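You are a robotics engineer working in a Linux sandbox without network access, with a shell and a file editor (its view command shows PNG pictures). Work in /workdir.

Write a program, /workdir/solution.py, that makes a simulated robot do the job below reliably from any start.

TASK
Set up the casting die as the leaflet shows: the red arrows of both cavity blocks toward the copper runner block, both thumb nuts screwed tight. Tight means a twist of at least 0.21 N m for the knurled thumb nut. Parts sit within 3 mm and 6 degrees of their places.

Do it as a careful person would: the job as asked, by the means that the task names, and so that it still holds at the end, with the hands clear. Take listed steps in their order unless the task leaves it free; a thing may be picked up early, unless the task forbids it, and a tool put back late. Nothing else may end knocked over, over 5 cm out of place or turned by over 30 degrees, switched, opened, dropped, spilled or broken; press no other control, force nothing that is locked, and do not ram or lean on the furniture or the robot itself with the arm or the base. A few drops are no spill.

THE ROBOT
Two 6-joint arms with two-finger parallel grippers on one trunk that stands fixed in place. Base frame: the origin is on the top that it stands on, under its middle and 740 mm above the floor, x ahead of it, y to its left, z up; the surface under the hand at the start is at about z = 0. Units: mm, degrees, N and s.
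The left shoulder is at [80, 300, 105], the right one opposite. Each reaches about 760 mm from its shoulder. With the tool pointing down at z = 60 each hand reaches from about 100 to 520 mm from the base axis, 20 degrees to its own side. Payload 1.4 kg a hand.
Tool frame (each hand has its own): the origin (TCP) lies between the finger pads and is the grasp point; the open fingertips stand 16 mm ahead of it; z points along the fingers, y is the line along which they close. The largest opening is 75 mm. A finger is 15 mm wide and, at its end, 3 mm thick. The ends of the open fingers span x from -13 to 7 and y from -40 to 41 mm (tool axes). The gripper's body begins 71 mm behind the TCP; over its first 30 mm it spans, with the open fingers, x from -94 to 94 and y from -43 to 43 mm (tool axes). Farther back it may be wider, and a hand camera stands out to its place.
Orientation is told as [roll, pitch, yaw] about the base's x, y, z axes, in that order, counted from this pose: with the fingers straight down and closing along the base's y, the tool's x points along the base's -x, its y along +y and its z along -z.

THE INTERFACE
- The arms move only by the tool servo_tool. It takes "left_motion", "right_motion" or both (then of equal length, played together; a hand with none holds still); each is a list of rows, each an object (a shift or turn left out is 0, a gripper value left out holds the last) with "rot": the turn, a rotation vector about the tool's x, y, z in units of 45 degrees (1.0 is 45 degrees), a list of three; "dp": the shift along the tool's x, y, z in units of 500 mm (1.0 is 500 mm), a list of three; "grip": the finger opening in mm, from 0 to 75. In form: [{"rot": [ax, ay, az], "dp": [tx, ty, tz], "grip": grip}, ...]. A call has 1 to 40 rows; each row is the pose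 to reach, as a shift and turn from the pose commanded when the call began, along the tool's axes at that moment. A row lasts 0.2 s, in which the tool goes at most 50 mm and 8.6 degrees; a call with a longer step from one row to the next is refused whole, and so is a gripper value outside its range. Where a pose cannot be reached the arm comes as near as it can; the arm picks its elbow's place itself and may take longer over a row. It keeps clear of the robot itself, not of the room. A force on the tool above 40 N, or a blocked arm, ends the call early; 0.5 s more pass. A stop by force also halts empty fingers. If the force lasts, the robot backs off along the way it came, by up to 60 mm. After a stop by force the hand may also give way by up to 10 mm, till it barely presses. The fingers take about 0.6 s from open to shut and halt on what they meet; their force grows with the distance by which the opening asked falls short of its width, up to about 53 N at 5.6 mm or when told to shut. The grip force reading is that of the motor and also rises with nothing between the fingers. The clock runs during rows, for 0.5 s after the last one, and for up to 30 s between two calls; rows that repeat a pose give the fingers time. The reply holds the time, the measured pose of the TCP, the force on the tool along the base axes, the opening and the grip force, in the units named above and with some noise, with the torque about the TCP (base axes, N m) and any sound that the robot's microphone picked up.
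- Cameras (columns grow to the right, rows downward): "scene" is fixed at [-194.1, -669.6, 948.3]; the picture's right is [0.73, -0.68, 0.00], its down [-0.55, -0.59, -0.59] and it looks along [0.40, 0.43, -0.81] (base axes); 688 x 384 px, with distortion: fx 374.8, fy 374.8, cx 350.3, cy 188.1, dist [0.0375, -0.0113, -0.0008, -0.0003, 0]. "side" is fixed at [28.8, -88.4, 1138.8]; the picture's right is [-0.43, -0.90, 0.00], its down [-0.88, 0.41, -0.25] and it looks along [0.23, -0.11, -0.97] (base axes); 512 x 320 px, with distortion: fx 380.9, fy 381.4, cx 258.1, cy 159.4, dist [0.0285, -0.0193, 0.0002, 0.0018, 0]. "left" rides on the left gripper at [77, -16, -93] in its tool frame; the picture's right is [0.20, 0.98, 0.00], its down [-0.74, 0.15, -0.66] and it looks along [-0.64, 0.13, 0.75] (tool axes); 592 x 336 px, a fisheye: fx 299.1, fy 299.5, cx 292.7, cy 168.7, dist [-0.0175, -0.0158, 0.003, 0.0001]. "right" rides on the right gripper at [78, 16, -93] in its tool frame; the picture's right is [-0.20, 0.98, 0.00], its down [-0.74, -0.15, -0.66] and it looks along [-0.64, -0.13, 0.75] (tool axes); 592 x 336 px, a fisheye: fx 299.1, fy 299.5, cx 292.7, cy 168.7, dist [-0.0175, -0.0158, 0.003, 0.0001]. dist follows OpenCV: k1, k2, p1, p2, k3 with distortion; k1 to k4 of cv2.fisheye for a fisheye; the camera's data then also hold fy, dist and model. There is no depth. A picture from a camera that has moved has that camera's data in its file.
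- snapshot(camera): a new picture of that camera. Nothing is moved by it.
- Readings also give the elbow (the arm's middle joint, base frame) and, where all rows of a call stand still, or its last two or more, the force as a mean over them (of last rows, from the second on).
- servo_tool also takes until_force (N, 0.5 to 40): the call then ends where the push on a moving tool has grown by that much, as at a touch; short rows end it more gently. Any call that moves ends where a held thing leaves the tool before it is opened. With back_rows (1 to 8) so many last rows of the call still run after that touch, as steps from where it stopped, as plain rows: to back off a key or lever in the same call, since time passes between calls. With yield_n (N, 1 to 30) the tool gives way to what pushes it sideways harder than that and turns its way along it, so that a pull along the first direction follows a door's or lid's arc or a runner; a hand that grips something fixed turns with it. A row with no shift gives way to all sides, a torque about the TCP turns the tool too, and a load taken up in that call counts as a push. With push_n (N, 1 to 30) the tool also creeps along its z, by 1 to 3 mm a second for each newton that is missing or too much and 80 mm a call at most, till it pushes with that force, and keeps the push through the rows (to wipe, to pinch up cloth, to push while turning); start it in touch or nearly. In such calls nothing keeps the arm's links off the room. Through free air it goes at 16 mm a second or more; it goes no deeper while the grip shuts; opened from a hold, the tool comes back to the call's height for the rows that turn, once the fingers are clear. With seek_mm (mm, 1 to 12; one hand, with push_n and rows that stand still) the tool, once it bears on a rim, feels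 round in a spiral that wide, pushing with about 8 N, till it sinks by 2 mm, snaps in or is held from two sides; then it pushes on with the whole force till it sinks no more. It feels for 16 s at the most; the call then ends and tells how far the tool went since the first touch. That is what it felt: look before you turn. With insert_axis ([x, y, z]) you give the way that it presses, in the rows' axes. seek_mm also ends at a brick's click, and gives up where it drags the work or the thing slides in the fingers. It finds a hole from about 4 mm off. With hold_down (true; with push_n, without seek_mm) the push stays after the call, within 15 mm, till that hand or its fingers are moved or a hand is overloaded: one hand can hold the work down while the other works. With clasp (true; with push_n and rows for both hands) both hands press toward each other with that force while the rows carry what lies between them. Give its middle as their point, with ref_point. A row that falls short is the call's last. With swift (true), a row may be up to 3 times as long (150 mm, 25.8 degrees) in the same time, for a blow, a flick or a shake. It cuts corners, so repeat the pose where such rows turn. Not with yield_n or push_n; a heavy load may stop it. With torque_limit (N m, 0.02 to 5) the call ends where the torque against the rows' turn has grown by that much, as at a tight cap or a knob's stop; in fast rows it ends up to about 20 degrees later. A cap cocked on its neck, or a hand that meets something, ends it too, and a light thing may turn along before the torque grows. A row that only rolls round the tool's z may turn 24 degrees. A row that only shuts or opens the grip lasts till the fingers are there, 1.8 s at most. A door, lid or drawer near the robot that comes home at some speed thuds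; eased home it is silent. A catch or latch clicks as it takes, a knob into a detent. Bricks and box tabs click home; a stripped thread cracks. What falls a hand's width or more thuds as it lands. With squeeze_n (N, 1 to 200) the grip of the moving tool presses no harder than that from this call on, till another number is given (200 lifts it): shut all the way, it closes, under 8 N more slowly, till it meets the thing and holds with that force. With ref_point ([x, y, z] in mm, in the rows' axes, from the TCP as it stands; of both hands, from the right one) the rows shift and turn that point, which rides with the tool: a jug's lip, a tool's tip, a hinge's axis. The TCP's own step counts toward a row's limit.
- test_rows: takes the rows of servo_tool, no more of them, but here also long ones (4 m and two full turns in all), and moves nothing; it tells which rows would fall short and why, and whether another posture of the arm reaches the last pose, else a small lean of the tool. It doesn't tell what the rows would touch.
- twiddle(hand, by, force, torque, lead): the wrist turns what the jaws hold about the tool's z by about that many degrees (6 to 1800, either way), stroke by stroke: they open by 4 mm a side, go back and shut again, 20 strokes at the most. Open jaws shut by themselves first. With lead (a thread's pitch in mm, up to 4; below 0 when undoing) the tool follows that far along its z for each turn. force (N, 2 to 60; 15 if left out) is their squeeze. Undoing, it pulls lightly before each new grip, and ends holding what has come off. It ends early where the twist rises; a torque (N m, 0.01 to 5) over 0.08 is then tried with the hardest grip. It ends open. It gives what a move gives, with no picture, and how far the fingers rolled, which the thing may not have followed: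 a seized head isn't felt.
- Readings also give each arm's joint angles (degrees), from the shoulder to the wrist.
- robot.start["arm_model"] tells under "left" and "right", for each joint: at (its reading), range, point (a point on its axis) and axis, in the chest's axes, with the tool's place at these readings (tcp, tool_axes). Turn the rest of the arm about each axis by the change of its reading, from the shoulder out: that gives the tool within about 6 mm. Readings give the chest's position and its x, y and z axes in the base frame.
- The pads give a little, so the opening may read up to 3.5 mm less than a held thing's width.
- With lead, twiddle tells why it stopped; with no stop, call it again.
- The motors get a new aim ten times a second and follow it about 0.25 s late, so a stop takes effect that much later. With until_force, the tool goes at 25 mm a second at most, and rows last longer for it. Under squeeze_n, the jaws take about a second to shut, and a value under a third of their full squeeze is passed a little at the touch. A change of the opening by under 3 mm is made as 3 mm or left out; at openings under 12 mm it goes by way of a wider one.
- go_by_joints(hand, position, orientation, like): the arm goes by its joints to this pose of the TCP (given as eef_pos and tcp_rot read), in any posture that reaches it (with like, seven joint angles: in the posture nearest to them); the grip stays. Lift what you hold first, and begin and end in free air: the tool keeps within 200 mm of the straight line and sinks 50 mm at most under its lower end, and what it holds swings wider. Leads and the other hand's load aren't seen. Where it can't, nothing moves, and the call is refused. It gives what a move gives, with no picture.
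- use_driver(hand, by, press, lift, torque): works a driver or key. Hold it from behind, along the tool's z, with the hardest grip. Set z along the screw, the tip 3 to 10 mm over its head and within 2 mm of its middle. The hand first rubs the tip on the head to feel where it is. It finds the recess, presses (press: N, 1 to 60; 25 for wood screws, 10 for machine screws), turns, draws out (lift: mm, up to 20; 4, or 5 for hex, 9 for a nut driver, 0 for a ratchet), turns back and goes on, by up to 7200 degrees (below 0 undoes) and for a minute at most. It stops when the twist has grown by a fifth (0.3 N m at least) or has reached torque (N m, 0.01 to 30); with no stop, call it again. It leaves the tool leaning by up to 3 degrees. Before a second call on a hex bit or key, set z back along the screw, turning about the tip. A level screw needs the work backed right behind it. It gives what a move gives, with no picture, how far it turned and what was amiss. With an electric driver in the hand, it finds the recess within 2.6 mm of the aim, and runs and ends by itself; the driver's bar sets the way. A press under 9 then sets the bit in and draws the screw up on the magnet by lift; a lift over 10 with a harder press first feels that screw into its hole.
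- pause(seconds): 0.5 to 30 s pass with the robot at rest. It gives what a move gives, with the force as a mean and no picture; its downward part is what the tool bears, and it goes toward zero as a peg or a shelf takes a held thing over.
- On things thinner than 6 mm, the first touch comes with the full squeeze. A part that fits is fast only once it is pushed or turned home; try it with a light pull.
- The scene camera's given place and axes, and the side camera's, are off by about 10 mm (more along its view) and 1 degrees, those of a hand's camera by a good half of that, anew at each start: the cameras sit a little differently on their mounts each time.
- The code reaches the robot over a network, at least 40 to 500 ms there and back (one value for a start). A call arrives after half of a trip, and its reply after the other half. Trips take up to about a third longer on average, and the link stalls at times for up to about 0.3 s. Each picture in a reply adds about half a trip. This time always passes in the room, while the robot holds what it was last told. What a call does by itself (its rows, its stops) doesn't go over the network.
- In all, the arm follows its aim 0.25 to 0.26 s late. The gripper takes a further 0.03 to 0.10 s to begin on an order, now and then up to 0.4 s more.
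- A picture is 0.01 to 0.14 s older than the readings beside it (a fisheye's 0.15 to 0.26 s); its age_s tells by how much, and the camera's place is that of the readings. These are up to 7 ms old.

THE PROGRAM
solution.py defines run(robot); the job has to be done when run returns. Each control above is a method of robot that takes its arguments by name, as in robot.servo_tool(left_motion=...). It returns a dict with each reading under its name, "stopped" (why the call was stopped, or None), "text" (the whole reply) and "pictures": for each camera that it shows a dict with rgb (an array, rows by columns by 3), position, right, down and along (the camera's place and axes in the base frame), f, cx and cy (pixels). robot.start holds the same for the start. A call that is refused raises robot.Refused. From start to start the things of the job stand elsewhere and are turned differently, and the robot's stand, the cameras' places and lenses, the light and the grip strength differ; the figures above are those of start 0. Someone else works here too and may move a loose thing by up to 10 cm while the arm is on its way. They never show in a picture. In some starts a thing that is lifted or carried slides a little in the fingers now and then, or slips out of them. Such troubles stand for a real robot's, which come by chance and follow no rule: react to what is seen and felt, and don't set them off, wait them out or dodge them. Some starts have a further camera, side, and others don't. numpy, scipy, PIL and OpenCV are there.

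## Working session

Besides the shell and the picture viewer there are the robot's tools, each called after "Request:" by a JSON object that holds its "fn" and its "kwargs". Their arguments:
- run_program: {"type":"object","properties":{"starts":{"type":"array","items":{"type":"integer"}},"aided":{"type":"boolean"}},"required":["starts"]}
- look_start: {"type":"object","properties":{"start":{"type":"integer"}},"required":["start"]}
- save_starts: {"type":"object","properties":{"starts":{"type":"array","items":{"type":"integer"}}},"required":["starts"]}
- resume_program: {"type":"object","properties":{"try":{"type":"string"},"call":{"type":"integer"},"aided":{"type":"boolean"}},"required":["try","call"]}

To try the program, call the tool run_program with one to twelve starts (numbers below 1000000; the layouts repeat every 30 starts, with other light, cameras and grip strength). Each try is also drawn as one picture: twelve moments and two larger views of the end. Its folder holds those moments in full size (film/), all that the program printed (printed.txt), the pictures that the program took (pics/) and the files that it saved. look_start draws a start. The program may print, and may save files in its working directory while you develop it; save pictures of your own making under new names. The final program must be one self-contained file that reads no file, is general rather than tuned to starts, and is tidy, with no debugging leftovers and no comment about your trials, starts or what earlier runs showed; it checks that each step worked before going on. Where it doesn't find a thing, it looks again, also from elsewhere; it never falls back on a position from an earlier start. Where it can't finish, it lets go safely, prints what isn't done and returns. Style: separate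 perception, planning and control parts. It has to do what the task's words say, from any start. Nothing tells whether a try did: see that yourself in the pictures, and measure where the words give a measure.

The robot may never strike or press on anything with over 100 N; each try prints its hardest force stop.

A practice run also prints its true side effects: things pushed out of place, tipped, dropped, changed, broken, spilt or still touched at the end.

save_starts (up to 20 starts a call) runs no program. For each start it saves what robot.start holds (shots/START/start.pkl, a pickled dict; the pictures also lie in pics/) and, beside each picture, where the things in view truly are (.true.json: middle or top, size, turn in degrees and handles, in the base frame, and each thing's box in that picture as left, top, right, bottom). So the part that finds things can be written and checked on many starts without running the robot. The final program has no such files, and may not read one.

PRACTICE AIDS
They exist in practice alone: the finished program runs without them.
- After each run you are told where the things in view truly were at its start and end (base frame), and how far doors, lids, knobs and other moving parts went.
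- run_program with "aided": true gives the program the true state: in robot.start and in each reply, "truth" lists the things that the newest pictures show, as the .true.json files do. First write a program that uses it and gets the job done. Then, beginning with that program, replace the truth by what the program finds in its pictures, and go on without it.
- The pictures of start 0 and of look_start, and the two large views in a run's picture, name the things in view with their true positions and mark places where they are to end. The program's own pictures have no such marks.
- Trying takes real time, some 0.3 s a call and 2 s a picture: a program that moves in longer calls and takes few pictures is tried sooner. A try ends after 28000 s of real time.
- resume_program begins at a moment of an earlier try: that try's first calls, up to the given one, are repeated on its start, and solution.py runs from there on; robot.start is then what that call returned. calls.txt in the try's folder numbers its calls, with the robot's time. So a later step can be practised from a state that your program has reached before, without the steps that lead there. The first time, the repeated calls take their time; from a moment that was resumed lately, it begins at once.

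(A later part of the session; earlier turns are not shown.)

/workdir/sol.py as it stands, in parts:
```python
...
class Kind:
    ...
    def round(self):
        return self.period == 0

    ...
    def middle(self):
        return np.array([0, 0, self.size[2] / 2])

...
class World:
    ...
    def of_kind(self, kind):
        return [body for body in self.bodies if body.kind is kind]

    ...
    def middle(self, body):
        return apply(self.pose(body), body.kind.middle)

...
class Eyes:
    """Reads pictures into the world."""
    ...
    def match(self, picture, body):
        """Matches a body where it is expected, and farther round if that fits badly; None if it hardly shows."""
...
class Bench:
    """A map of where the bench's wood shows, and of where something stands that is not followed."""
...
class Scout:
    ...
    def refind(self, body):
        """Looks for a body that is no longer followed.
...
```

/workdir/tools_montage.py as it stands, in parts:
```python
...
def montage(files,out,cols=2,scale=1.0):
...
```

```bash
cd /workdir; export OMP_NUM_THREADS=1; cp sol.py /tmp/sol_new.py; (python3 t104.py $(seq 2 22) $(seq 24 29) > /tmp/n.out 2>&1 &) ; cat runs/053_start250/printed.txt | tail -40; grep -n "TAKE thick" runs/053_start250/trace.txt | head; cat src/64_fitting.py; cat dev/x11.py
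```

```text
DROP copper runner block lift
Trouble: the copper runner block slipped out of the hand
  at 989
DROP cavity block lane
Trouble: the cavity block slipped out of the hand
  at 1303
Trouble: the left arm fell short of a pose
  at 1776
Trouble: the left hand doesn't get to the slot core
  at 2223
Trouble: the slot core slipped out of the hand
  at 2270
Trouble: the right arm fell short of a pose
  at 2786
Trouble: the cover block slipped out of the hand
  at 2800
DROP thick washer hover
Trouble: the thick washer slipped out of the hand
  at 3576
Trouble: the thick washer doesn't go in
  at 3881
Trouble: the thick washer doesn't go in
  at 4073
Trouble: the thick washer doesn't go in
  at 4355
Trouble: the thick washer doesn't go in
  at 4546
Trouble: the thick washer slipped out of the hand
  at 4607
Not done: thumb nut not tight, thumb nut not tight
cpu 398 calls 5144
235:3549 TAKE thick washer right pitch 0 tilt 0  cost 8.0 5.1 seat [21.7 -501.0 -0.1]
247:3713 TAKE thick washer right pitch 0 tilt 0  cost 8.4 5.0 seat [211.8 8.5 -0.1]
319:3920 TAKE thick washer right pitch 0 tilt 0  cost 8.0 4.8 seat [269.4 20.1 -0.0]
388:4193 TAKE thick washer right pitch 0 tilt 0  cost 8.8 4.9 seat [79.3 -90.1 -0.0]
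458:4389 TAKE thick washer right pitch 0 tilt 0  cost 8.8 5.0 seat [79.8 -90.4 -0.0]
525:4588 TAKE thick washer right pitch 10 tilt 0  cost 9.8 5.5 seat [80.9 -90.2 -0.0]
535:4792 TAKE thick washer right pitch 0 tilt 3  cost 12.8 5.8 seat [182.0 -65.5 59.6]
# ======================================================================================
# Control: fitting a part into the die
# ======================================================================================

JOSTLED = np.array([0.3, 0.3, 0, 0, 0, 0.15])
AIMS_BEYOND = (0, 0, 2.5, -2.5, 0, 4, -4, 0)    # for each attempt; a seat's distance is what a picture tells worst


class Fitting:
    """Brings the part that a hand holds into its seat."""

    def __init__(self, hand, move):
        self.hand, self.world, self.body, self.seat, self.spin = hand, hand.world, move.body, move.seat, move.spin
        self.die, self.bias = self.world.die, np.zeros(2)

    @property
    def frame(self):
        return shift(*self.bias) @ self.world.goal_of(self.seat)

    def tool_for(self, pose):
        return self.hand.holding(self.frame @ pose @ self.spin)

    def offset(self):
        """The twist by which the part is off its seat."""
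        return to_twist(inverse(self.frame) @ self.world.pose(self.body) @ inverse(self.spin))

    def hover_for(self, stages):
        first = stages[0]
        x = self.seat.lane[-1][0] or first.place[0]
        return Stage((x, first.place[1], self.seat.lane[-1][2]), first.lean).pose

    def ways(self):
        """The variants of the seat's stages that the arm can play, the roomiest first."""
        hand, rated = self.hand, []
        space = Space(self.world, hand.bench, hand.side)
        for variant in self.seat.variants:
            for share in (1.0, 0.6, 0.0):
                stages = [stage.mapped(variant, share) for stage in self.seat.stages]
                postures = [self.world.solve(hand.side, self.tool_for(pose), hand.arm.goal, margin=3.5)
                            for pose in (self.hover_for(stages), stages[0].pose)]
                if all(joints is not None for joints in postures):
                    room = min(*space.room(postures[1], hand.arm.gap), 8)
                    if room > 1 or not share:
                        rated.append((30 * share + room + min(hand.arm.chain.slack(postures[0]), 15) / 3, stages))
                        break
        return [stages for _, stages in sorted(rated, key=lambda pair: -pair[0])[:4]]

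    def approach(self):
        hand = self.hand
        hand.fly(hand.posture_for(self.tool_for(shift(*self.seat.lane[0])), near=False))
        self.world.shake(self.die, JOSTLED)
        hand.see_load(self.die)
        hand.settle(*(self.tool_for(shift(*point)) for point in self.seat.lane[:-1]), stride=4)

    def attempt(self, stages):
        """One try at the fit; returns whether the part went in."""
        hand, hover = self.hand, self.hover_for(stages)
        hand.ease(self.tool_for(shift(*self.seat.lane[-1])), stride=3, fading=0)
        for _ in range(3):
            hand.settle(self.tool_for(hover))
            hand.see_load(self.die)
            if np.all(np.abs(self.offset() - to_twist(hover))[:3] < (1.2, 1.2, 2.5)):
                break
        for stage in stages:
            hand.ease(self.tool_for(stage.pose), push=self.frame[:3, :3] @ stage.push, stay=stage.stay, stride=2,
                      fading=2 * (stage is stages[-1]))
            if stage is stages[-1]:
                hand.see_load(self.die)
            if self.offset()[2] > stage.ceiling:
                return False
        return length(self.offset()[:2]) < 3

    def insert(self):
        self.approach()
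        sight = (self.frame - self.world.camera(self.hand.side)[0])[:2, 3]
        for beyond, stages in zip(AIMS_BEYOND, itertools.cycle(self.ways())):
            self.bias = beyond * sight / length(sight)
            with contextlib.suppress(Barred):
                if self.attempt(stages):
                    return
        raise Trouble(f"the {self.body.kind.name} doesn't go in")

    def let_go(self):
        height = self.offset()[2] if self.body.kind is NUT else 0.0
        self.bias = np.zeros(2)
        self.hand.release()
        self.world.fit(self.body, self.seat, height)

    def leave(self):
        """Lets go and draws back; returns whether the part is seen in its place."""
        hand, out = self.hand, self.tool_for(shift(z=self.seat.lane[0][2]))
        self.let_go()
        hand.ease(out, stride=4, fading=2)
        return hand.look(self.body).get(self.body, True)
# practice only: lets go of some parts on the way, to try the recovery
_plan={}
def _drop(hand,when):
    if not _plan:
        st=_R[0].start;rng=np.random.default_rng(int(abs(st['left_eef_pos'][0]*10+st['right_eef_pos'][1]*1000+st['left_eef_pos'][2]*100000)))
        kinds=[COPPER,CAVITY,CORE,COVER,PILLAR,BUSH,CONE,WASHER,NUT,PLATE]
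        for i in rng.choice(10,3,replace=False,p=np.array([1,1,1,1,1,1,1,1,1,.4])/9.4): _plan[kinds[i].name]=rng.choice(['lift','lane','hover'],p=[.5,.2,.3])
        L('PLAN',_plan);_plan['x']=0
    if hand.load and _plan.get(hand.load.kind.name)==when:
        _plan[hand.load.kind.name]=None;L(_n(),'DROP',hand.load.kind.name,when,_fl(hand.world.middle(hand.load)));print('DROP',hand.load.kind.name,when)
        hand.arm.grip(hand.arm.gap+6);hand.arm.grip(0);hand.check(True)
_wrap(Hand,'take',lambda s,r,m:_drop(s,'lift'))
_wrap(Fitting,'approach',lambda s,r:_drop(s.hand,'lane'))
_settle=Hand.settle
_inatt=[False]
_att=Fitting.attempt
def _attempt(s,st):
    _inatt[0]=True
    try: return _att(s,st)
    finally: _inatt[0]=False
Fitting.attempt=_attempt
_wrap(Hand,'settle',lambda s,r,*a,**k:_inatt[0] and _drop(s,'hover'))
```

```bash
cd /workdir; sed -n '235,262p;310,322p;520,580p' runs/053_start250/trace.txt | cut -c1-170
```

```text
3549 TAKE thick washer right pitch 0 tilt 0  cost 8.0 5.1 seat [21.7 -501.0 -0.1]
  3554 look 2 / 2 0.57/1.00   gap 39.5 w 0.0
  3557 look 2 / 2 0.54/1.00   gap 39.5 w 0.0
  3560 look 2 / 2 0.56/1.00   gap 39.5 w 0.0
  3567 look 4 / 4 0.56/0.57 0.50/0.16  [-0.6 -2.1 51.7 0.3 1.7 0.3] gap 18.5 w 0.2
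3574 DROP thick washer hover [178.6 -67.7 104.9]
3576 TROUBLE the thick washer slipped out of the hand
  3598 READ 3 True []
  3618 READ 9 True []
  3631 READ 6 True []
  3672 READ 13 True []
  3704 READ 9 True []
3713 TAKE thick washer right pitch 0 tilt 0  cost 8.4 5.0 seat [211.8 8.5 -0.1]
  3718 look 2 / 2 0.47/1.00   gap 39.7 w 0.0
  3721 look 2 / 2 0.45/1.00   gap 39.7 w 0.0
  3724 look 2 / 2 0.48/1.00   gap 39.7 w 0.0
  3734 look 5 / 5 0.63/0.59 0.44/0.16  [-0.7 1.2 48.5 1.2 1.8 1.1] gap 18.4 w 0.2
  3742 look 5 / 5 0.65/0.57 0.52/0.10  [2.3 -1.2 39.8 8.9 9.2 -0.1] gap 18.4 w 0.2
    3744 stage [1.2 -1.2 28.3 8.7 8.7 0.1] [0.9 -0.8 -0.5]
    3746 stage [-0.2 1.3 24.9 8.6 8.2 0.1] [-0.9 0.6 0.4]
    3749 stage [-1.0 0.4 19.9 -0.1 0.1 0.5] [-0.1 -1.5 -0.2]
    3751 stage [-1.3 0.7 10.5 0.7 1.4 -0.1] [-1.0 -1.1 10.8]
    3753 stage [-1.1 0.3 10.9 0.6 1.0 -0.1] [-0.6 -0.4 6.7]
  3754 look 3 / 4 0.38/0.48 0.36/0.10  [-0.1 0.3 11.3 0.7 1.1 -0.1] gap 18.2 w 0.2
  attempt False [8.5 -8.5]
  3760 look 4 / 4 0.64/0.55 0.47/0.15  [2.2 -1.2 38.3 -0.1 12.1 -0.0] gap 18.2 w 0.2
  3763 look 4 / 4 0.65/0.57 0.48/0.14  [1.2 0.2 38.1 -0.0 11.9 0.0] gap 18.2 w 0.2
    3765 stage [1.5 0.3 27.1 -0.1 12.1 0.0] [0.1 0.3 -0.6]
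    3876 stage [-0.8 -0.4 20.8 -0.4 0.4 0.3] [0.0 -0.7 -0.6]
    3878 stage [-0.6 0.6 10.1 0.7 1.2 -0.1] [0.2 0.9 11.2]
    3880 stage [-0.8 -0.3 10.7 0.7 1.0 -0.0] [0.5 0.2 6.8]
  3881 look 4 / 4 0.49/0.48 0.50/0.14  [-0.4 -0.2 10.8 0.6 1.0 0.0] gap 17.4 w 0.2
  attempt False [8.5 8.5]
3881 TROUBLE the thick washer doesn't go in
  3887 look 2 / 2 0.54/0.55   gap 17.4 w 0.2
  3892 look 2 / 2 0.49/1.00   gap 27.4 w 0.0
  3892 PUT True [270.0 20.0 0.0] 0
3920 TAKE thick washer right pitch 0 tilt 0  cost 8.0 4.8 seat [269.4 20.1 -0.0]
  3922 look 1 / 1 0.44/1.00   gap 39.4 w 0.0
  3924 look 1 / 1 0.48/1.00   gap 39.4 w 0.0
  3926 look 1 / 1 0.41/1.00   gap 39.4 w 0.0
  attempt False [-0.0 -12.0]
4546 TROUBLE the thick washer doesn't go in
  4554 look 7 / 7 0.52/0.57   gap 17.5 w 0.2
  4562 look 7 / 7 0.40/1.00   gap 27.5 w 0.0
  4562 PUT True [80.0 -90.0 0.0] 0
4588 TAKE thick washer right pitch 10 tilt 0  cost 9.8 5.5 seat [80.9 -90.2 -0.0]
  4594 look 6 / 6 0.46/1.00   gap 39.5 w 0.0
  4597 look 6 / 6 0.44/1.00   gap 39.5 w 0.0
  4600 look 5 / 6 0.43/1.00   gap 39.5 w 0.0
  4607 STOPPED stopped in row 5 (right hand): the held thing left the tool; the commanded pose is now the measured one
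4607 TROUBLE the thick washer slipped out of the hand
  4627 READ 3 True [('thick washer', '[181.7 -66.4 66.2]', 3)]
  4648 READ 9 True []
  4661 READ 6 True [('thick washer', '[181.7 -65.0 66.9]', 1)]
  4676 READ 3 True [('thick washer', '[181.8 -65.7 65.5]', 3)]
4792 TAKE thick washer right pitch 0 tilt 3  cost 12.8 5.8 seat [182.0 -65.5 59.6]
  4798 look 6 / 6 0.64/0.33   gap 39.8 w 0.0
  4801 look 5 / 5 0.56/0.33   gap 39.8 w 0.0
  4804 look 5 / 5 0.64/0.53   gap 39.8 w 0.0
  4813 look 6 / 7 0.56/0.57 0.41/0.43  [-0.7 2.0 50.6 -0.4 0.4 -0.7] gap 18.6 w 0.2
  4821 look 7 / 7 0.58/0.57 0.51/0.41  [-2.0 2.4 38.6 -8.3 -8.2 -0.4] gap 18.6 w 0.2
    4823 stage [-2.3 3.0 27.8 -8.8 -8.5 -0.1] [-2.3 -0.6 1.8]
    4825 stage [1.7 -1.2 26.5 -8.9 -8.9 -0.1] [-0.9 0.1 -1.4]
    4828 stage [1.6 -1.2 20.7 -0.2 -0.5 0.1] [-1.3 -1.4 -0.8]
    4830 stage [1.1 -0.3 -0.6 0.1 0.1 -0.4] [1.9 2.0 2.3]
    4832 stage [0.8 -0.3 -0.2 -0.2 -0.1 0.1] [-1.2 -1.2 -0.8]
  4833 look 4 / 6 0.46/0.45 0.40/0.38  [1.0 -0.0 -0.2 -0.2 -0.1 0.0] gap 18.6 w 0.2
  attempt True [-8.5 8.5]
  4839 look 4 / 6 0.57/0.88  [-0.0 0.1 -0.0 -0.0 0.0 165.0] gap 28.6 w 0.0
4866 TAKE thumb nut right pitch 0 tilt 0  cost 6.2 2.7 seat [303.3 -524.7 0.1]
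  4868 look 2 / 2 0.59/1.00   gap 48.6 w 0.0
  4870 look 2 / 2 0.60/1.00   gap 48.6 w 0.0
  4872 look 2 / 2 0.56/1.00   gap 48.6 w 0.0
  4874 look 2 / 2 0.53/1.00   gap 48.6 w 0.0
  4880 look 5 / 6 0.68/0.65 0.46/0.11  [-1.8 -1.8 37.3 -0.6 -0.2 0.0] gap 28.6 w 0.5
  4888 look 5 / 6 0.66/0.65 0.58/0.08  [-1.1 -3.2 26.9 9.8 0.1 0.2] gap 28.6 w 0.5
  4891 look 5 / 6 0.67/0.65 0.57/0.09  [-0.9 -2.1 26.8 10.2 -0.2 0.1] gap 28.6 w 0.5
    4893 stage [0.1 -2.6 17.2 10.0 0.3 0.1] [-0.4 -0.4 -0.5]
    4895 stage [-0.2 1.8 12.5 10.3 -0.3 -0.0] [-1.2 0.5 -0.1]
    4897 stage [-0.1 0.9 7.5 0.1 -0.7 -0.4] [-0.7 0.3 -0.5]
    4899 stage [-0.3 0.9 7.3 0.3 -0.1 -0.4] [0.2 1.1 1.6]
  4900 look 5 / 6 0.58/0.64 0.42/0.09  [-0.0 0.2 7.4 0.2 -0.2 -0.2] gap 28.4 w 0.5
  attempt True [-0.0 -10.0]
  sweep 35
5031 TAKE thumb nut right pitch 37 tilt 0  cost 18.0 3.8 relay [-66.8 -53.4 -0.0]
  5041 look 1 / 1 0.79/1.00   gap 49.4 w 0.0
  5044 look 1 / 1 0.73/1.00   gap 49.4 w 0.0
  5047 look 1 / 1 0.77/1.00   gap 49.4 w 0.0
  5056 look 5 / 5 0.62/0.65   gap 28.0 w 0.5
  5064 look 5 / 5 0.72/1.00   gap 38.0 w 0.0
  5064 PUT True [290.0 -240.0 0.0] 0
5067 TAKE thumb nut right pitch 0 tilt 0  cost 6.0 3.4 seat [290.2 -241.6 -0.0]
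  5071 look 2 / 2 0.54/1.00   gap 49.0 w 0.0
  5074 look 2 / 2 0.58/1.00   gap 49.0 w 0.0
  5077 look 2 / 2 0.50/1.00   gap 49.0 w 0.0
  5084 look 5 / 7 0.66/0.65 0.36/0.40  [0.0 -0.2 38.4 -0.5 -0.1 -0.3] gap 28.8 w 0.5
  5092 look 6 / 6 0.65/0.66 0.49/0.36  [0.2 3.4 26.7 -9.7 0.1 0.0] gap 28.8 w 0.5
  5095 look 6 / 6 0.66/0.65 0.49/0.36  [0.5 2.0 27.7 -10.3 -0.2 -0.1] gap 28.8 w 0.5
    5097 stage [0.5 2.4 16.4 -10.5 -0.6 0.1] [-2.0 -1.2 1.8]
    5099 stage [1.6 -0.8 16.0 -10.8 -0.5 0.2] [-0.4 -0.9 0.4]
    5101 stage [0.8 -0.7 8.8 0.4 0.4 -0.0] [0.5 1.2 -1.3]
```

```bash
cd /workdir; cat src/38_eyes.py
```

```text
# ======================================================================================
# Perception: keeping the world up to date
# ======================================================================================

WELL_BACKED = 0.42


def backed(sightings):
    """Each sighting with its score raised by the best two that agree with it from other pictures."""
    for sighting in sightings:
        others = sorted((other.score for other in sightings
                         if other.kind is sighting.kind and other.rest == sighting.rest
                         and other.picture is not sighting.picture and length(other.middle - sighting.middle) < 9),
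                        reverse=True)
        yield sighting, sighting.score + 0.25 * sum(others[:2])


def in_sight(point, within=520):
    """Whether a point in the camera's frame is ahead of it and near enough."""
    return length(point) < within and point[2] > 0.3 * length(point)


class Eyes:
    """Reads pictures into the world."""

    def __init__(self, world):
        self.world, self.doubted = world, []

    @contextlib.contextmanager
    def doubting(self, place):
        """In here nothing is sighted at this place."""
        self.doubted = [place]
        try:
            yield
        finally:
            self.doubted = []

    def enter(self, picture):
        """Sets the world to the picture's posture and blinds the pixels that the fingers cover."""
        world, side = self.world, picture.side
        world.set_posture(side, *picture.posture)
        view = world.view(side, world.fingers[side])[0]
        fingers = picture.silhouette(finger_shape(picture.gap, inverse(view)[:3, 3]), view)
        picture.blind = (cv2.dilate(fingers, np.ones((5, 5))) | picture.rim) > 0
        picture.grey = (cv2.erode(fingers, np.ones((9, 9))) > picture.rim)

    def find_fingers(self, picture):
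        """Learns from the fingers' outlines how the camera sits on the hand."""
        world, side = self.world, picture.side
        world.set_posture(side, *picture.posture)
        picture.blind = picture.rim > 0
        picture.blind[285:] = True
        view, covariance = world.expect(side, world.fingers[side])
        shape = finger_shape(picture.gap, inverse(view)[:3, 3])
        shape.solids = []
        start = view
        for scale in (1.0, 0.2):
            start = start @ from_twist(Edges(picture, shape, start, ()).search(covariance * scale, 45))
        world.absorb(side, world.fingers[side], match_shape(picture, shape, view, covariance, start=start))

    def blockers(self, picture, view, kind, body=None):
        """The followed bodies that may hide a part of a thing, with their poses in the camera's frame."""
        camera = inverse(self.world.camera(picture.side)[0])
        middle, found = apply(view, kind.middle), []
        for other in self.world.bodies:
            other_view = camera @ self.world.pose(other)
            centre = apply(other_view, other.kind.middle)
            share = np.clip(centre @ middle / (middle @ middle), 0, 1)
            reach = (length(kind.size) + length(other.kind.size)) / 2
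            if other is not body and length(centre - share * middle) < reach:
                found.append((other.kind.shape, other_view))
        return found

    def match(self, picture, body):
        """Matches a body where it is expected, and farther round if that fits badly; None if it hardly shows."""
        view, covariance = self.world.expect(picture.side, body)
        if not in_sight(apply(view, body.kind.middle)):
            return None
        blockers = self.blockers(picture, view, body.kind, body)

        def within(doubt):
            match = match_shape(picture, body.kind.shape, view, doubt, blockers)
            return match if match and (match.seen > 0.3 or len(match.pixels) > 40) else None

        near = within(covariance)
        far = near and near.support < 0.66 and within(self.world.expect(picture.side, body, 0.9)[1])
        if not far:
            return near
        jump = to_twist(inverse(near.view) @ far.view)
        surprise = (jump @ np.linalg.solve(covariance + MODEL_DOUBT, jump)) ** 0.5
        lead = 0.08 + min(0.012 * surprise, 0.12) * (near.support > body.kind.least_support)
        return far if far.support > near.support + lead else near

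    def follow(self, picture, bodies, trust=1.0):
        """Takes in where the picture shows these bodies. Returns whether it does, for each that it ought to show."""
        shown = {}
        for body in bodies:
            match = self.match(picture, body)
            if match:
                shown[body] = (match.support * max(body.trust, trust) > body.kind.least_support
                               and self.world.absorb(picture.side, body, match))
                if shown[body] and body.kind is CAVITY and body.parent is None and tilt_of(self.world.pose(body)) < 20:
                    self.read_arrows(picture, body)
        return shown

    def covered(self, picture, bodies):
        """The pixels of these bodies, with a margin."""
        camera, mask = inverse(self.world.camera(picture.side)[0]), np.zeros_like(picture.rim)
        for body in bodies:
            view = camera @ self.world.pose(body)
            if in_sight(view[:3, 3], np.inf):
                mask |= picture.silhouette(body.kind.shape, view)
        return cv2.dilate(mask, np.ones((5, 5))) > 0

    def accounted_for(self, picture, colours):
        """The pixels of the small bodies. Things may lie on the die, so its parts count only in these colours."""
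        mask = np.zeros_like(picture.blind)
        for body in sorted(self.world.bodies, key=lambda body: self.world.pose(body)[2, 3]):
            if body.fitted and body.kind.colour not in colours:
                mask &= ~self.covered(picture, [body])
            elif body.kind not in LANDMARKS:
                mask |= self.covered(picture, [body])
        return mask

    def free_colours(self, picture, kinds):
        """The picture's colours where no followed body accounts for them."""
        taken = self.accounted_for(picture, {kind.colour for kind in kinds})
        return {name: mask & ~taken for name, mask in picture.colours.items()}

    def sight(self, picture, kinds, fallen=False, widest=3.5, deviation=ON_BENCH, views=None):
        """Everything in the picture that may be a thing of these kinds. With `views` it may lean in any way."""
        world, sightings = self.world, []
        camera, colours = world.camera(picture.side)[0], self.free_colours(picture, kinds)
        for kind in kinds:
            rests = kind.rests if fallen else kind.rests[:kind.usual]
            for patch, rest in itertools.product(patches(colours[kind.colour]), rests):
                floor = self.floor_under(picture, camera, patch, kind)
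                score, pose = place_outline(picture, camera, colours, patch, kind, rest, floor, widest) or (0, None)
                if views and score:
                    pose = lean_into(kind, pose, views)
                for pose in kind.lookalikes(rest, pose) if pose is not None else []:
                    view, covariance = world.expect_at(picture.side, kind, pose, deviation)
                    match = match_shape(picture, kind.shape, view, covariance, within=4 if kind in LANDMARKS else 2)
                    if match:
                        sightings.append(Sighting(kind, rest, pose, score * match.support, picture, match, deviation))
        return sightings

    def sight_riders(self, picture, kinds):
        """The round things that may stand on the loose plate, even where they blend with what is behind them."""
        world, sightings = self.world, []
        camera, colours = world.camera(picture.side)[0], picture.colours
        spots = [apply(world.pose(plate), (x, y, 0)) for plate in world.of_kind(PLATE) if not plate.fitted
                 for x in range(-126, 127, 14) for y in range(-21, 22, 14)]
        for kind, spot in itertools.product((kind for kind in kinds if kind.round), spots):
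            pose = kind.resting(STANDING, *spot[:2], 0, PLATE.size[2])
            pixels = picture.project(apply(inverse(camera) @ pose, kind.shape.probes))
            if length(spot - camera[:3, 3]) < 400 and picture.lookup(colours[kind.colour], pixels).mean() > 0.6:
                match = match_shape(picture, kind.shape, *world.expect_at(picture.side, kind, pose, ON_BENCH), within=2)
                if match:
                    pose = kind.resting(STANDING, *(camera @ match.view)[:2, 3], 0, PLATE.size[2])
                    score = match.support * match.seen
                    sightings.append(Sighting(kind, STANDING, pose, score, picture, match, ON_BENCH))
        return sightings

    def sight_caught(self, picture, kinds):
        """The things that may have dropped into a seat, or part of the way."""
        world, sightings, colours = self.world, [], picture.colours
        for seat in (seat for seat in world.free_seats if seat.kind in kinds):
            kind = seat.kind
            coloured = cv2.dilate(colours[kind.colour].astype(np.uint8), np.ones((5, 5)))
            for height in {6 * round(stage.place[2] / 6) for stage in seat.stages}:
                pose = world.goal_of(seat) @ shift(z=height)
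                view, covariance = world.expect_at(picture.side, kind, pose, CAUGHT)
                blockers = self.blockers(picture, view, kind)
                match = in_sight(view[:3, 3], 400) and match_shape(picture, kind.shape, view, covariance, blockers)
                if match and picture.lookup(coloured, match.pixels).mean() > 0.6:
                    score = match.support * match.seen
                    sightings.append(Sighting(kind, STANDING, pose, score, picture, match, CAUGHT, seat))
        return sightings

    def floor_under(self, picture, camera, patch, kind):
        """The height of what a thing lies on: the bench, one of the big things or a block in the die."""
        floor = 0.0
        for body in self.world.bodies if kind not in LANDMARKS else []:
            if body.kind in LANDMARKS or (body.fitted and not body.kind.round):
                pose = self.world.pose(body)
                top = pose[2, 3] + body.kind.size[2]
                spot = on_level(camera, picture.rays(patch[:, 0].mean(axis=0)), top + min(kind.size) * 0.6)
                if np.all(np.abs(apply(inverse(pose), (*spot, top))[:2]) < np.array(body.kind.size[:2]) / 2):
                    floor = max(floor, top)
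        return floor

    def take_landmarks(self, pictures, kinds):
        """Starts following the big things, best sightings first; they also reveal the arms' errors."""
        world, sightings = self.world, []
        for picture in pictures if kinds else []:
            self.enter(picture)
            sightings += self.sight(picture, kinds)
        for sighting in sorted(sightings, key=lambda sighting: -sighting.match.support * sighting.match.seen):
            if sighting.match.support > 0.58 and sighting.match.seen > 0.5:
                self.enter(sighting.picture)
                self.confirm((world.of_kind(sighting.kind) or [world.add(sighting.kind, sighting.pose)])[0], sighting)

    def confirm(self, body, sighting):
        """Takes a sighting in as one of this body, which may be followed half a turn round."""
        match = sighting.match
        if (inverse(sighting.pose) @ self.world.pose(body))[0, 0] < 0:
            flip = adjoint(turn(z=180))
            match = replace(match, view=match.view @ turn(z=180), information=flip.T @ match.information @ flip,
                            pull=flip.T @ match.pull)
        self.world.absorb(sighting.picture.side, body, match)

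    def adopt(self, sighting):
        """Starts following what was sighted."""
        self.enter(sighting.picture)
        body = self.world.add(sighting.kind, sighting.pose, None, sighting.deviation)
        self.confirm(body, sighting)
        return body

    def calibrate(self, side, pictures):
        """Lays the big things on their colours in all of an arm's pictures at once, however wrong its readings are."""
        world, scenes = self.world, []
        slots = slice(world.errors[side]["offset"].start, world.errors[side]["base"].stop)
        for picture in (picture for picture in pictures if picture.side == side):
            self.enter(picture)
            colours = picture.colours
            for body in world.bodies:
                view, slopes = world.view(side, body)
                if body.kind in LANDMARKS and in_sight(view[:3, 3]):
                    scenes.append((picture, body, view, slopes[:, slots], colours[body.kind.colour]))

        def merit(guesses):
            return sum(colour_fit(picture, body.kind, view, guesses @ slopes.T, mask)
                       for picture, body, view, slopes, mask in scenes) / len(scenes) ** 0.5

        if not scenes:
            return
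        guess, matches = narrow_down([merit] * 8, world.covariance[slots, slots]), []
        for picture, body, view, slopes, _ in scenes:
            self.enter(picture)
            view = view @ from_twist(slopes @ guess)
            blockers = self.blockers(picture, view, body.kind, body)
            match = match_shape(picture, body.kind.shape, view, world.expect(side, body)[1], blockers, within=4)
            matches.append((match, picture, body))
        for match, picture, body in sorted((each for each in matches if each[0]), key=lambda each: -each[0].support):
            if match.support > 0.55 and match.seen > 0.3:
                self.enter(picture)
                world.absorb(side, body, match)

    def sight_all(self, pictures, kinds, sight):
        """The sightings in these pictures with their backing, the best first."""
        sightings = []
        for picture in pictures if kinds else []:
            self.enter(picture)
            sightings += filter(self.vacant, sight(picture, kinds))
        return sorted(backed(sightings), key=lambda pair: -pair[1])

    def take_loose(self, pictures, kinds):
        """Adds the missing bodies of these kinds that the pictures show best."""
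        for sighting, backing in self.sight_all(pictures, kinds, self.sight):
            if backing > WELL_BACKED and self.world.missing([sighting.kind]) and self.vacant(sighting):
                self.adopt(sighting)

    def take_stray(self, pictures, kind, near=None):
        """Adds a missing body, however it lies; the rival sightings are each tried against all pictures."""
        verdicts, views, fallen = [], [], partial(self.sight, fallen=True)
        for picture in pictures:
            self.enter(picture)
            views.append((picture, inverse(self.world.camera(picture.side)[0]),
                          patches(self.free_colours(picture, [kind])[kind.colour])))
        ways = ((fallen, 1.0), (partial(fallen, widest=60), 1.0), (partial(fallen, deviation=ASLANT), 0.8),
                (partial(fallen, deviation=CAUGHT, views=views), 0.75), (self.sight_riders, 1.0),
                (self.sight_caught, 1.0))
        for sight, credit in ways:
            for rival, backing in self.rivals(pictures, kind, sight, near):
                evidence, support = self.trial(rival, pictures)
                margin = 0.01 if backing > kind.least_support + 0.02 else 0.08
                if evidence > 12 and support > kind.least_support + margin:
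                    verdicts.append((evidence * credit, rival))
        return self.adopt(max(verdicts, key=lambda verdict: verdict[0])[1]) if verdicts else None

    def rivals(self, pictures, kind, sight, near):
        """The best sightings that differ from each other, with their backing."""
        rivals = []
        for sighting, backing in self.sight_all(pictures, [kind], sight):
            close = near is None or length((sighting.middle - near)[:2]) < 150
            if close and sighting.score > 0.12 and not any(sighting.resembles(rival) for rival, _ in rivals):
                rivals.append((sighting, backing))
        return rivals[:12]

    def coloured(self, picture, body):
        """For each point of a body that is in sight, whether the picture has the body's colour there."""
        kind, view = body.kind, self.world.view(picture.side, body)[0]
        points = 0.8 * kind.shape.probes + 0.2 * kind.middle
        points = points[unhidden(picture, points, view, self.blockers(picture, view, kind, body))]
        return picture.lookup(picture.colours[kind.colour], picture.project(apply(view, points)))

    def trial(self, sighting, pictures):
        """How much speaks for a sighting in the pictures taken nearest to it, and its mean support there."""
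        def distance(picture):
            return length(self.world.chains[picture.side].pose(picture.posture[0])[:3, 3] - sighting.middle)

        evidence, worth, chance, coloured = 0.0, 1e-9, sighting.kind.least_support - 0.1, []
        with self.world.supposing():
            body = self.adopt(sighting)
            for picture in sorted(pictures, key=distance)[:4]:
                self.enter(picture)
                match = self.match(picture, body)
                if match:
                    fits = match.support > chance and self.world.absorb(picture.side, body, match)
                    evidence += match.worth * min(match.support, 1 if fits else chance)
                    worth += match.worth
                    coloured.extend(self.coloured(picture, body))
            floor = self.world.goal_of(sighting.seat)[2, 3] if sighting.seat else 0.0
            if self.world.bottom(body) < floor - 3 or sum(coloured) < 0.42 * len(coloured):
                return 0.0, 0.0
        return (evidence - chance * worth) * (1.0 if any(sighting.rest) else 1.08), evidence / worth

    def vacant(self, sighting):
        """Whether neither the robot nor a followed body is where this thing was sighted."""
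        middle, world = sighting.middle, self.world
        if length(middle[:2]) < 55 or any(length(middle - place) < 25 for place in self.doubted):
            return False
        for chain in world.chains.values():
            if chain.radius(middle) < 55 or np.all(np.abs(middle - chain.foot)[:2] < FOOT_PLATE + 4):
                return False
        for body in [] if sighting.seat else world.bodies:
            outside = np.abs(apply(inverse(world.pose(body)), middle) - body.kind.middle) - np.array(body.kind.size) / 2
            may_have_moved = body.parent is None and body.kind in LOOSE and not sighting.picture.shown.get(body, True)
            if outside.max() < min(sighting.kind.size) * (-0.1 if may_have_moved else 0.3):
                return False
        return True

    def take_pillars(self, pictures):
        """Looks into each hole of the stand for the pillars that are still missing."""
        world = self.world
        for stand in world.of_kind(STAND) if world.missing([PILLAR]) else []:
            spots = [world.pose(stand) @ shift(x, 0, STAND_FLOOR) for x in STAND_HOLES]
            supports = [[] for _ in spots]
            for picture in pictures:
                self.enter(picture)
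                view, covariance = world.expect(picture.side, stand)
                for x, support in zip(STAND_HOLES, supports):
                    spot = shift(x, 0, STAND_FLOOR)
                    carry = adjoint(inverse(spot))
                    doubt = carry @ covariance @ carry.T + doubt_about(PILLAR, spot, IN_STAND)
                    match = match_shape(picture, PILLAR.shape, view @ spot, doubt, [(STAND.shape, view)])
                    if match and match.seen > 0.5 and length(match.view[:3, 3]) < 420:
                        support.append(match.support)
            scores = [np.sum(support) / (len(support) + 0.3) for support in supports]
            for index in np.argsort(scores)[::-1]:
                taken = any(length((world.pose(body) - spots[index])[:3, 3]) < 20 for body in world.of_kind(PILLAR))
                if scores[index] > 0.24 and not taken and world.missing([PILLAR]):
                    world.add(PILLAR, spots[index], stand, IN_STAND)

    def read_arrows(self, picture, body):
        """Votes on which end of a cavity block its red arrows are at, and turns its frame to them."""
        view = self.world.view(picture.side, body)[0]
        tones = np.log(np.float32(picture.rgb) + 6)
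        redness = cv2.GaussianBlur(tones[..., 0] - tones[..., 1], (0, 0), 1.0)
        top = CAVITY.shape.points * (0.8, 0.8, 0) + (0, 0, CAVITY.size[2])
        plain = np.median(picture.lookup(redness, picture.project(apply(view, top))))
        for end in (1, -1):
            pixels = picture.project(apply(view, ARROW_SPOTS * (end, 1, 1)))
            red = (picture.lookup(redness, pixels) - plain > 0.15)[picture.shows(pixels)]
            body.arrow_votes += end * (2 * red.sum() - len(red))
        if body.arrow_votes < 0:
            self.world.flip(body)
            body.arrow_votes *= -1
```

```bash
cd /workdir; sed -n '1,260p' src/34_world.py; cat t71.py; cat /tmp/n.out
```

```text
# ======================================================================================
# Perception: the filter
# ======================================================================================

SIDES = ("left", "right")
FRICTION_LAG = np.array([0.35, 0.95, 1.0, 0.6, 0.65, 0.6])

# What keeps an arm's true pose from its readings: (mean, standard deviation) of six numbers each.
ARM_ERRORS = {
    "offset": (0, [1.7, 0.7, 0.7, 2.8, 2, 2.8]),
    "base": ([0, 0, -1, 0, -0.9, 0], [2, 2, 3, 0.4, 0.5, 0.7]),
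    "mount": (0, [3.5, 3.5, 8, 0.4, 0.4, 0.4]),
    "backlash": ([-0.13, -0.02, 0, -0.03, -0.16, -0.25], [0.04, 0.02, 0.02, 0.04, 0.05, 0.08]),
    "sag": ([0, 0.8, 0.5, 4, 4, 4], [0.01, 0.5, 0.5, 2, 2, 2]),
    "play": (0, [0.06, 0.03, 0.03, 0.07, 0.09, 0.13]),
}
MODEL_DOUBT = np.diag(np.square([0.15, 0.15, 0.2, 0.2, 0.2, 0.1]))
ON_BENCH = np.array([10, 10, 0.1, 0.1, 0.1, 6])
ASLANT = np.array([10, 10, 6, 10, 10, 6])
LEANING = np.array([15, 15, 12, 25, 25, 25])
CAUGHT = np.array([3, 3, 3, 6, 6, 3])
SLID = np.array([4.0, 0.4, 4.0, 1.5, 10.0, 1.5])
IN_STAND = np.array([0.7, 0.7, 0.3, 1.2, 1.2, 0.1])
IN_SEAT = np.array([0.5, 0.5, 0.25, 0.3, 0.3, 0.5])
SEATED = np.array([2, 2, 1.5, 3, 3, 8])    # how far off its seat a part may be seen


def opposite(side):
    return SIDES[side == "left"]


def doubt_about(kind, pose, deviation, axes=None):
    """The covariance of a pose that may shift along and turn about given axes through the thing's middle."""
    frame = np.eye(4) if axes is None else axes.copy()
    frame[:3, 3] = apply(pose, kind.middle)
    spread = adjoint(inverse(pose) @ frame) * deviation
    return spread @ spread.T


class Body:
    """A thing whose pose is followed. It rests on the bench (no parent), on a body or in a hand (a side)."""

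    def __init__(self, kind, slot):
        self.kind, self.slot = kind, slot
        self.parent, self.origin = None, np.eye(4)
        self.fitted = False
        self.handled = False     # once it has been, it may have toppled
        self.arrow_votes = 0
        self.trust = 1.0         # grows when it was missed in vain at a place; then less support will do


class World:
    """A Kalman filter over the errors of both arms and the poses of all bodies."""

    def __init__(self, chains, mounts):
        self.chains, self.mounts = chains, mounts
        self.mean, self.covariance = np.zeros(0), np.zeros((0, 0))
        self.errors = {side: {name: self.allot(*prior) for name, prior in ARM_ERRORS.items()} for side in SIDES}
        self.trunk = trunk_shape([chain.foot for chain in chains.values()])
        self.postures = {}
        self.bodies, self.steps = [], leaflet()
        self.fingers = {side: Body(None, self.allot(0, 0.3)) for side in SIDES}
        for side, fingers in self.fingers.items():
            fingers.parent = side

    def allot(self, mean, deviation):
        slot = slice(len(self.mean), len(self.mean) + 6)
        self.mean, self.covariance = np.pad(self.mean, (0, 6)), np.pad(self.covariance, (0, 6))
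        self.reset(slot, mean, np.diag(np.ones(6) * np.square(deviation)))
        return slot

    def reset(self, slot, mean, covariance):
        self.mean[slot] = mean
        self.covariance[slot] = self.covariance[:, slot] = 0
        self.covariance[slot, slot] = covariance

    def add(self, kind, pose, parent=None, deviation=ON_BENCH):
        body = Body(kind, self.allot(0, 1))
        self.bodies.append(body)
        self.put(body, pose, parent, deviation)
        return body

    def put(self, body, pose, parent=None, deviation=ON_BENCH, axes=None):
        """Starts a body afresh at a pose in the base frame; `deviation` is along the base's axes or `axes`."""
        body.parent, body.origin = parent, inverse(self.frame(parent)[0]) @ pose
        self.reset(body.slot, 0, doubt_about(body.kind, pose, deviation, axes))

    @contextlib.contextmanager
    def supposing(self):
        """What is learnt in here is forgotten afterwards."""
        kept = self.mean.copy(), self.covariance.copy(), dict(self.postures), list(self.bodies)
        yield
        self.mean, self.covariance, self.postures, self.bodies = kept

    def shake(self, body, deviation):
        """Allows that a body has moved a little."""
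        self.covariance[body.slot, body.slot] += doubt_about(body.kind, self.pose(body), deviation)

    def flip(self, body):
        """Turns a body's frame half round about its z."""
        change = np.eye(len(self.mean))
        change[body.slot, body.slot] = adjoint(turn(z=180))
        body.origin = body.origin @ turn(z=180)
        self.mean, self.covariance = change @ self.mean, change @ self.covariance @ change.T

    def of_kind(self, kind):
        return [body for body in self.bodies if body.kind is kind]

    def missing(self, kinds):
        return [kind for kind in kinds if len(self.of_kind(kind)) < kind.count]

    @property
    def die(self):
        return next(iter(self.of_kind(BOLSTER)), None)

    @property
    def free_seats(self):
        """The seats that are to be filled next."""
        steps = ([seat for seat in seats if not seat.body] for seats in self.steps if self.die)
        return next(filter(None, steps), [])

    def goal_of(self, seat):
        return self.pose(self.die) @ seat.pose

    def fit(self, body, seat, height=0.0):
        """From now on the body counts as a piece of the die."""
        self.put(body, self.goal_of(seat) @ shift(z=height), self.die, IN_SEAT)
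        seat.body, body.fitted = body, True

    def sits_in(self, body, seat):
        offsets = [to_twist(inverse(self.goal_of(seat)) @ self.pose(body) @ spin) for spin in body.kind.spins]
        return np.any(np.all(np.abs(offsets) < SEATED, axis=1))

    def lose(self, body):
        """Stops following a body; its origin keeps where it was last."""
        self.put(body, self.pose(body))
        self.bodies.remove(body)

    def set_posture(self, side, joints, lag):
        """Tells where an arm is now. The play in its joints is partly kept over a short move."""
        if side in self.postures:
            kept = np.exp(-np.abs(joints - self.postures[side][0]) / 1.5)
            slot, scale = self.errors[side]["play"], np.ones(len(self.mean))
            scale[slot] = kept
            self.mean *= scale
            self.covariance *= np.outer(scale, scale)
            self.covariance[slot, slot] += np.diag((1 - kept ** 2) * np.square(ARM_ERRORS["play"][1]))
        self.postures[side] = (np.array(joints), np.clip(lag / FRICTION_LAG, -1, 1))

    def true_forward(self, side, joints, lag=0.0):
        """The tool's true pose at these readings, and the twists of the joints."""
        return self.tool_at(side, joints, lag)[:2]

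    def solve(self, side, target, seed=None, margin=3.0):
        """The readings at which the tool truly is at `target`, or None."""
        chain = self.chains[side]
        if seed is None:
            seed = chain.solve(target, margin=-12) if chain.radius(target[:3, 3]) < 720 else None
        return None if seed is None else chain.solve(target, seed, partial(self.true_forward, side), margin)

    def tool_at(self, side, joints, lag):
        chain, errors = self.chains[side], {name: self.mean[slot] for name, slot in self.errors[side].items()}
        pose, twists = chain.forward(joints)
        x, y, _ = apply(pose, (-30, 0, -90))
        levers = -(twists[2] / RAD + twists[3] * y - twists[4] * x) / 1000
        pose, twists = chain.forward(joints + errors["offset"] + errors["backlash"] * lag + errors["sag"] * levers
                                     + errors["play"])
        base = shift(*chain.foot) @ from_twist(errors["base"]) @ shift(*-chain.foot)
        return base @ pose, adjoint(base) @ twists, levers

    def frame(self, owner):
        """The pose of the bench, a hand or a body, and its twists for a change of each number in the filter."""
        slopes = np.zeros((6, len(self.mean)))
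        if owner is None:
            return np.eye(4), slopes
        if owner in SIDES:
            (joints, lag), slots = self.postures[owner], self.errors[owner]
            pose, twists, levers = self.tool_at(owner, joints, lag)
            slopes[:, slots["offset"]] = slopes[:, slots["play"]] = twists
            slopes[:, slots["backlash"]], slopes[:, slots["sag"]] = twists * lag, twists * levers
            slopes[:, slots["base"]] = adjoint(shift(*self.chains[owner].foot))
            return pose, slopes
        pose, slopes = self.frame(owner.parent)
        return self.chained(pose @ owner.origin, slopes, owner.slot)

    def chained(self, pose, slopes, slot):
        moved = pose @ from_twist(self.mean[slot])
        pivot = pose.copy()
        pivot[:3, 3] = moved[:3, 3]
        slopes[:, slot] = adjoint(pivot)
        return moved, slopes

    def pose(self, owner):
        return self.frame(owner)[0]

    def middle(self, body):
        return apply(self.pose(body), body.kind.middle)

    def bottom(self, body):
        return apply(self.pose(body), body.kind.shape.corners)[:, 2].min()

    def camera(self, side):
        pose, slopes = self.frame(side)
        return self.chained(pose @ self.mounts[side], slopes, self.errors[side]["mount"])

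    def view(self, side, body):
        """A body's pose in a camera's frame, and its slopes in the body's own frame."""
        (camera, camera_slopes), (pose, slopes) = self.camera(side), self.frame(body)
        return inverse(camera) @ pose, adjoint(inverse(pose)) @ (slopes - camera_slopes)

    def leeway(self, side, body):
        """What may put a body well off where a camera expects it: it slid in the hand, or the joints played."""
        more = np.zeros_like(self.covariance)
        if body.parent == side and body.kind:
            more[body.slot, body.slot] = doubt_about(body.kind, self.pose(body), SLID, self.pose(side))
        else:
            slot = self.errors[side]["play"]
            more[slot, slot] = np.diag(np.square(ARM_ERRORS["play"][1])) * 49
        return more

    def expect(self, side, body, leeway=0.0):
        """A body's pose in a camera's frame and its covariance, with a share of the leeway."""
        view, slopes = self.view(side, body)
        return view, slopes @ (self.covariance + leeway ** 2 * self.leeway(side, body)) @ slopes.T

    def expect_at(self, side, kind, pose, deviation):
        """Like `expect`, for a thing that is not followed yet."""
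        camera, slopes = self.camera(side)
        slopes = adjoint(inverse(pose)) @ slopes
        return inverse(camera) @ pose, slopes @ self.covariance @ slopes.T + doubt_about(kind, pose, deviation)

    def make_room_for(self, side, body, match):
        """Allows as much of the leeway as a match needs; False if even all of it can't explain the match."""
        for share in (0, 0.3, 0.6, 1):
            view, covariance = self.expect(side, body, share)
            urge = match.pull + match.information @ to_twist(inverse(view) @ match.view)
            spread = match.information + match.information @ (covariance + MODEL_DOUBT) @ match.information
            if urge @ np.linalg.solve(spread + 1e-3 * np.eye(6), urge) < (16 if share < 1 else 30):
                self.covariance += share ** 2 * self.leeway(side, body)
                return True
        return False

    def absorb(self, side, body, match):
        """Takes a match in, as an iterated Kalman step, unless it is too surprising."""
        if not self.make_room_for(side, body, match):
            return False
        before = self.mean.copy()
        for _ in range(3):
            view, slopes = self.view(side, body)
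            shared = self.covariance @ slopes.T
            gain = shared @ np.linalg.inv(np.eye(6) + match.information @ slopes @ shared)
            misfit = to_twist(inverse(match.view) @ view) + slopes @ (before - self.mean)
            self.mean = before + gain @ (match.pull - match.information @ misfit)
        self.covariance -= gain @ match.information @ shared.T
        self.covariance = (self.covariance + self.covariance.T) / 2
        return True

    def loosen(self, factor):
        """Forgets some of what was learnt, so that new pictures count for more."""
        self.covariance *= factor
from dev.replay import *
np.set_printoptions(precision=2,suppress=True,linewidth=220)
run,ck=sys.argv[1:3];r,(job,body)=at(run,ck);r.stop=int(sys.argv[3])
body.handled=True;f=Eyes.trial
def g(s,si,p):
    r=f(s,si,p);print('  trial',si.kind.name,si.rest,si.middle.round(),round(si.score,2),np.round(r,2));return r
Eyes.trial=g
po=G['place_outline'];ims=[]
def h(picture,camera,colours,patch,kind,rest,floor,widest):
    o=po(picture,camera,colours,patch,kind,rest,floor,widest)
    if widest<5 and o: print('outline',patch[:,0].mean(0),cv2.contourArea(patch),o and (round(o[0],2),apply(o[1],kind.middle)))
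    if not any(p is picture for p,_ in ims): ims.append((picture,colours[kind.colour]))
    return o
G['place_outline']=h
try: job.scout.refind(body)
except End: pass
print([(b.kind.name,job.world.middle(b)) for b in job.world.of_kind(body.kind)])
montage([np.where(m[...,None],(0,255,0),p.rgb[...,::-1]).astype(np.uint8) for p,m in ims[:6]],'v/f.png',3,1)
```

```bash
cd /workdir; export OMP_NUM_THREADS=1; ls runs/053_start250 | grep "ck_r"; cat > t105.py <<'E'
from dev.replay import *
np.set_printoptions(precision=2,suppress=True,linewidth=220)
run,ck=sys.argv[1:3];r,(job,body)=at(run,ck);r.stop=int(sys.argv[3])
B=job.scout.bench;B.distances=None;H=B.__dict__.pop('heights')
def room(s,points):
    i=tuple(np.round((points[...,a]-v[0])/s.CELL).astype(int).clip(0,len(v)-1) for a,v in enumerate((s.xs,s.ys)));h=H[i]
    return min(np.where(h>0,points[:,2]-h,np.inf).min(),s.ahead-points[:,0].max()+10,points[:,1].min()-s.right+10,s.left-points[:,1].max()+10)
Bench.room=room
f=Eyes.trial;P=[]
def g(s,si,p):
    r=f(s,si,p);print('  trial',si.kind.name,si.rest,si.middle.round(),round(si.score,2),np.round(r,2),'SEAT' if si.seat else '');return r
Eyes.trial=g
sc=Eyes.sight_caught
def c(s,p,k):
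    o=sc(s,p,k);print('caught',[(x.middle.round(),round(x.match.support,2),round(x.match.seen,2)) for x in o]);P.append(p);return o
Eyes.sight_caught=c
try: job.scout.refind(body)
except End: pass
print([(b.kind.name,job.world.middle(b)) for b in job.world.of_kind(body.kind)])
montage([p.rgb[...,::-1].astype(np.uint8) for p in P[:6]],'v/f.png',3,1)
E
python3 t105.py 053_start250 r3576 3599 || true
```

```text
ck_r1306.pkl
ck_r2271.pkl
ck_r2319.pkl
ck_r2801.pkl
ck_r3579.pkl
ck_r4608.pkl
ck_r990.pklTraceback (most recent call last):
  File "/workdir/t105.py", line 3, in <module>
    run,ck=sys.argv[1:3];r,(job,body)=at(run,ck);r.stop=int(sys.argv[3])
                                      ~~^^^^^^^^
  File "/workdir/dev/replay.py", line 28, in at
    r=Fake(run);G['_R'][0]=r;job=_fix(G["restore"](f"{r.dir}/ck_{ck}.pkl"));r.i=r.base-r.first;return r,job
                                      ~~~~~~~~~~~~^^^^^^^^^^^^^^^^^^^^^^^^
  File "sol", line 3269, in restore
FileNotFoundError: [Errno 2] No such file or directory: '/workdir/runs/053_start250/ck_r3576.pkl'
```

```bash
cd /workdir; export OMP_NUM_THREADS=1; python3 t105.py 053_start250 r3579 3599; cat /tmp/n.out
```

```text
  trial thick washer (0, 0) [198. -75.  66.] 0.17 [0. 0.] 
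  trial thick washer (90, 0) [196. -73.  70.] 0.13 [0. 0.] 
  trial thick washer (0, 0) [198. -75.  66.] 0.17 [0. 0.] 
  trial thick washer (90, 0) [196. -73.  70.] 0.13 [0. 0.] 
  trial thick washer (90, 0) [219. -62.  70.] 0.13 [0. 0.] 
  trial thick washer (90, 0) [196. -73.  70.] 0.2 [0. 0.] 
  trial thick washer (0, 0) [198. -75.  66.] 0.14 [0. 0.] 
caught [(array([181., -66.,  90.]), np.float64(0.36), 1.0), (array([181., -66.,  66.]), np.float64(0.19), 0.81), (array([181., -66.,  96.]), np.float64(0.27), 1.0), (array([ 180., -260.,   90.]), np.float64(0.1), 1.0), (array([ 180., -260.,   66.]), np.float64(0.23), 0.83)]
caught [(array([181., -66.,  90.]), np.float64(0.41), 1.0), (array([181., -66.,  66.]), np.float64(0.25), 0.86), (array([181., -66.,  96.]), np.float64(0.36), 1.0)]
caught [(array([181., -66.,  90.]), np.float64(0.24), 1.0), (array([181., -66.,  96.]), np.float64(0.28), 1.0)]
  trial thick washer (0, 0) [181. -66.  90.] 0.41 [10.74  0.33] SEAT
  trial thick washer (0, 0) [181. -66.  96.] 0.36 [-1.54  0.26] SEAT
  trial thick washer (0, 0) [181. -66.  66.] 0.21 [0. 0.] SEAT
[('thick washer', array([211.77,   8.58,   5.79]))]
```

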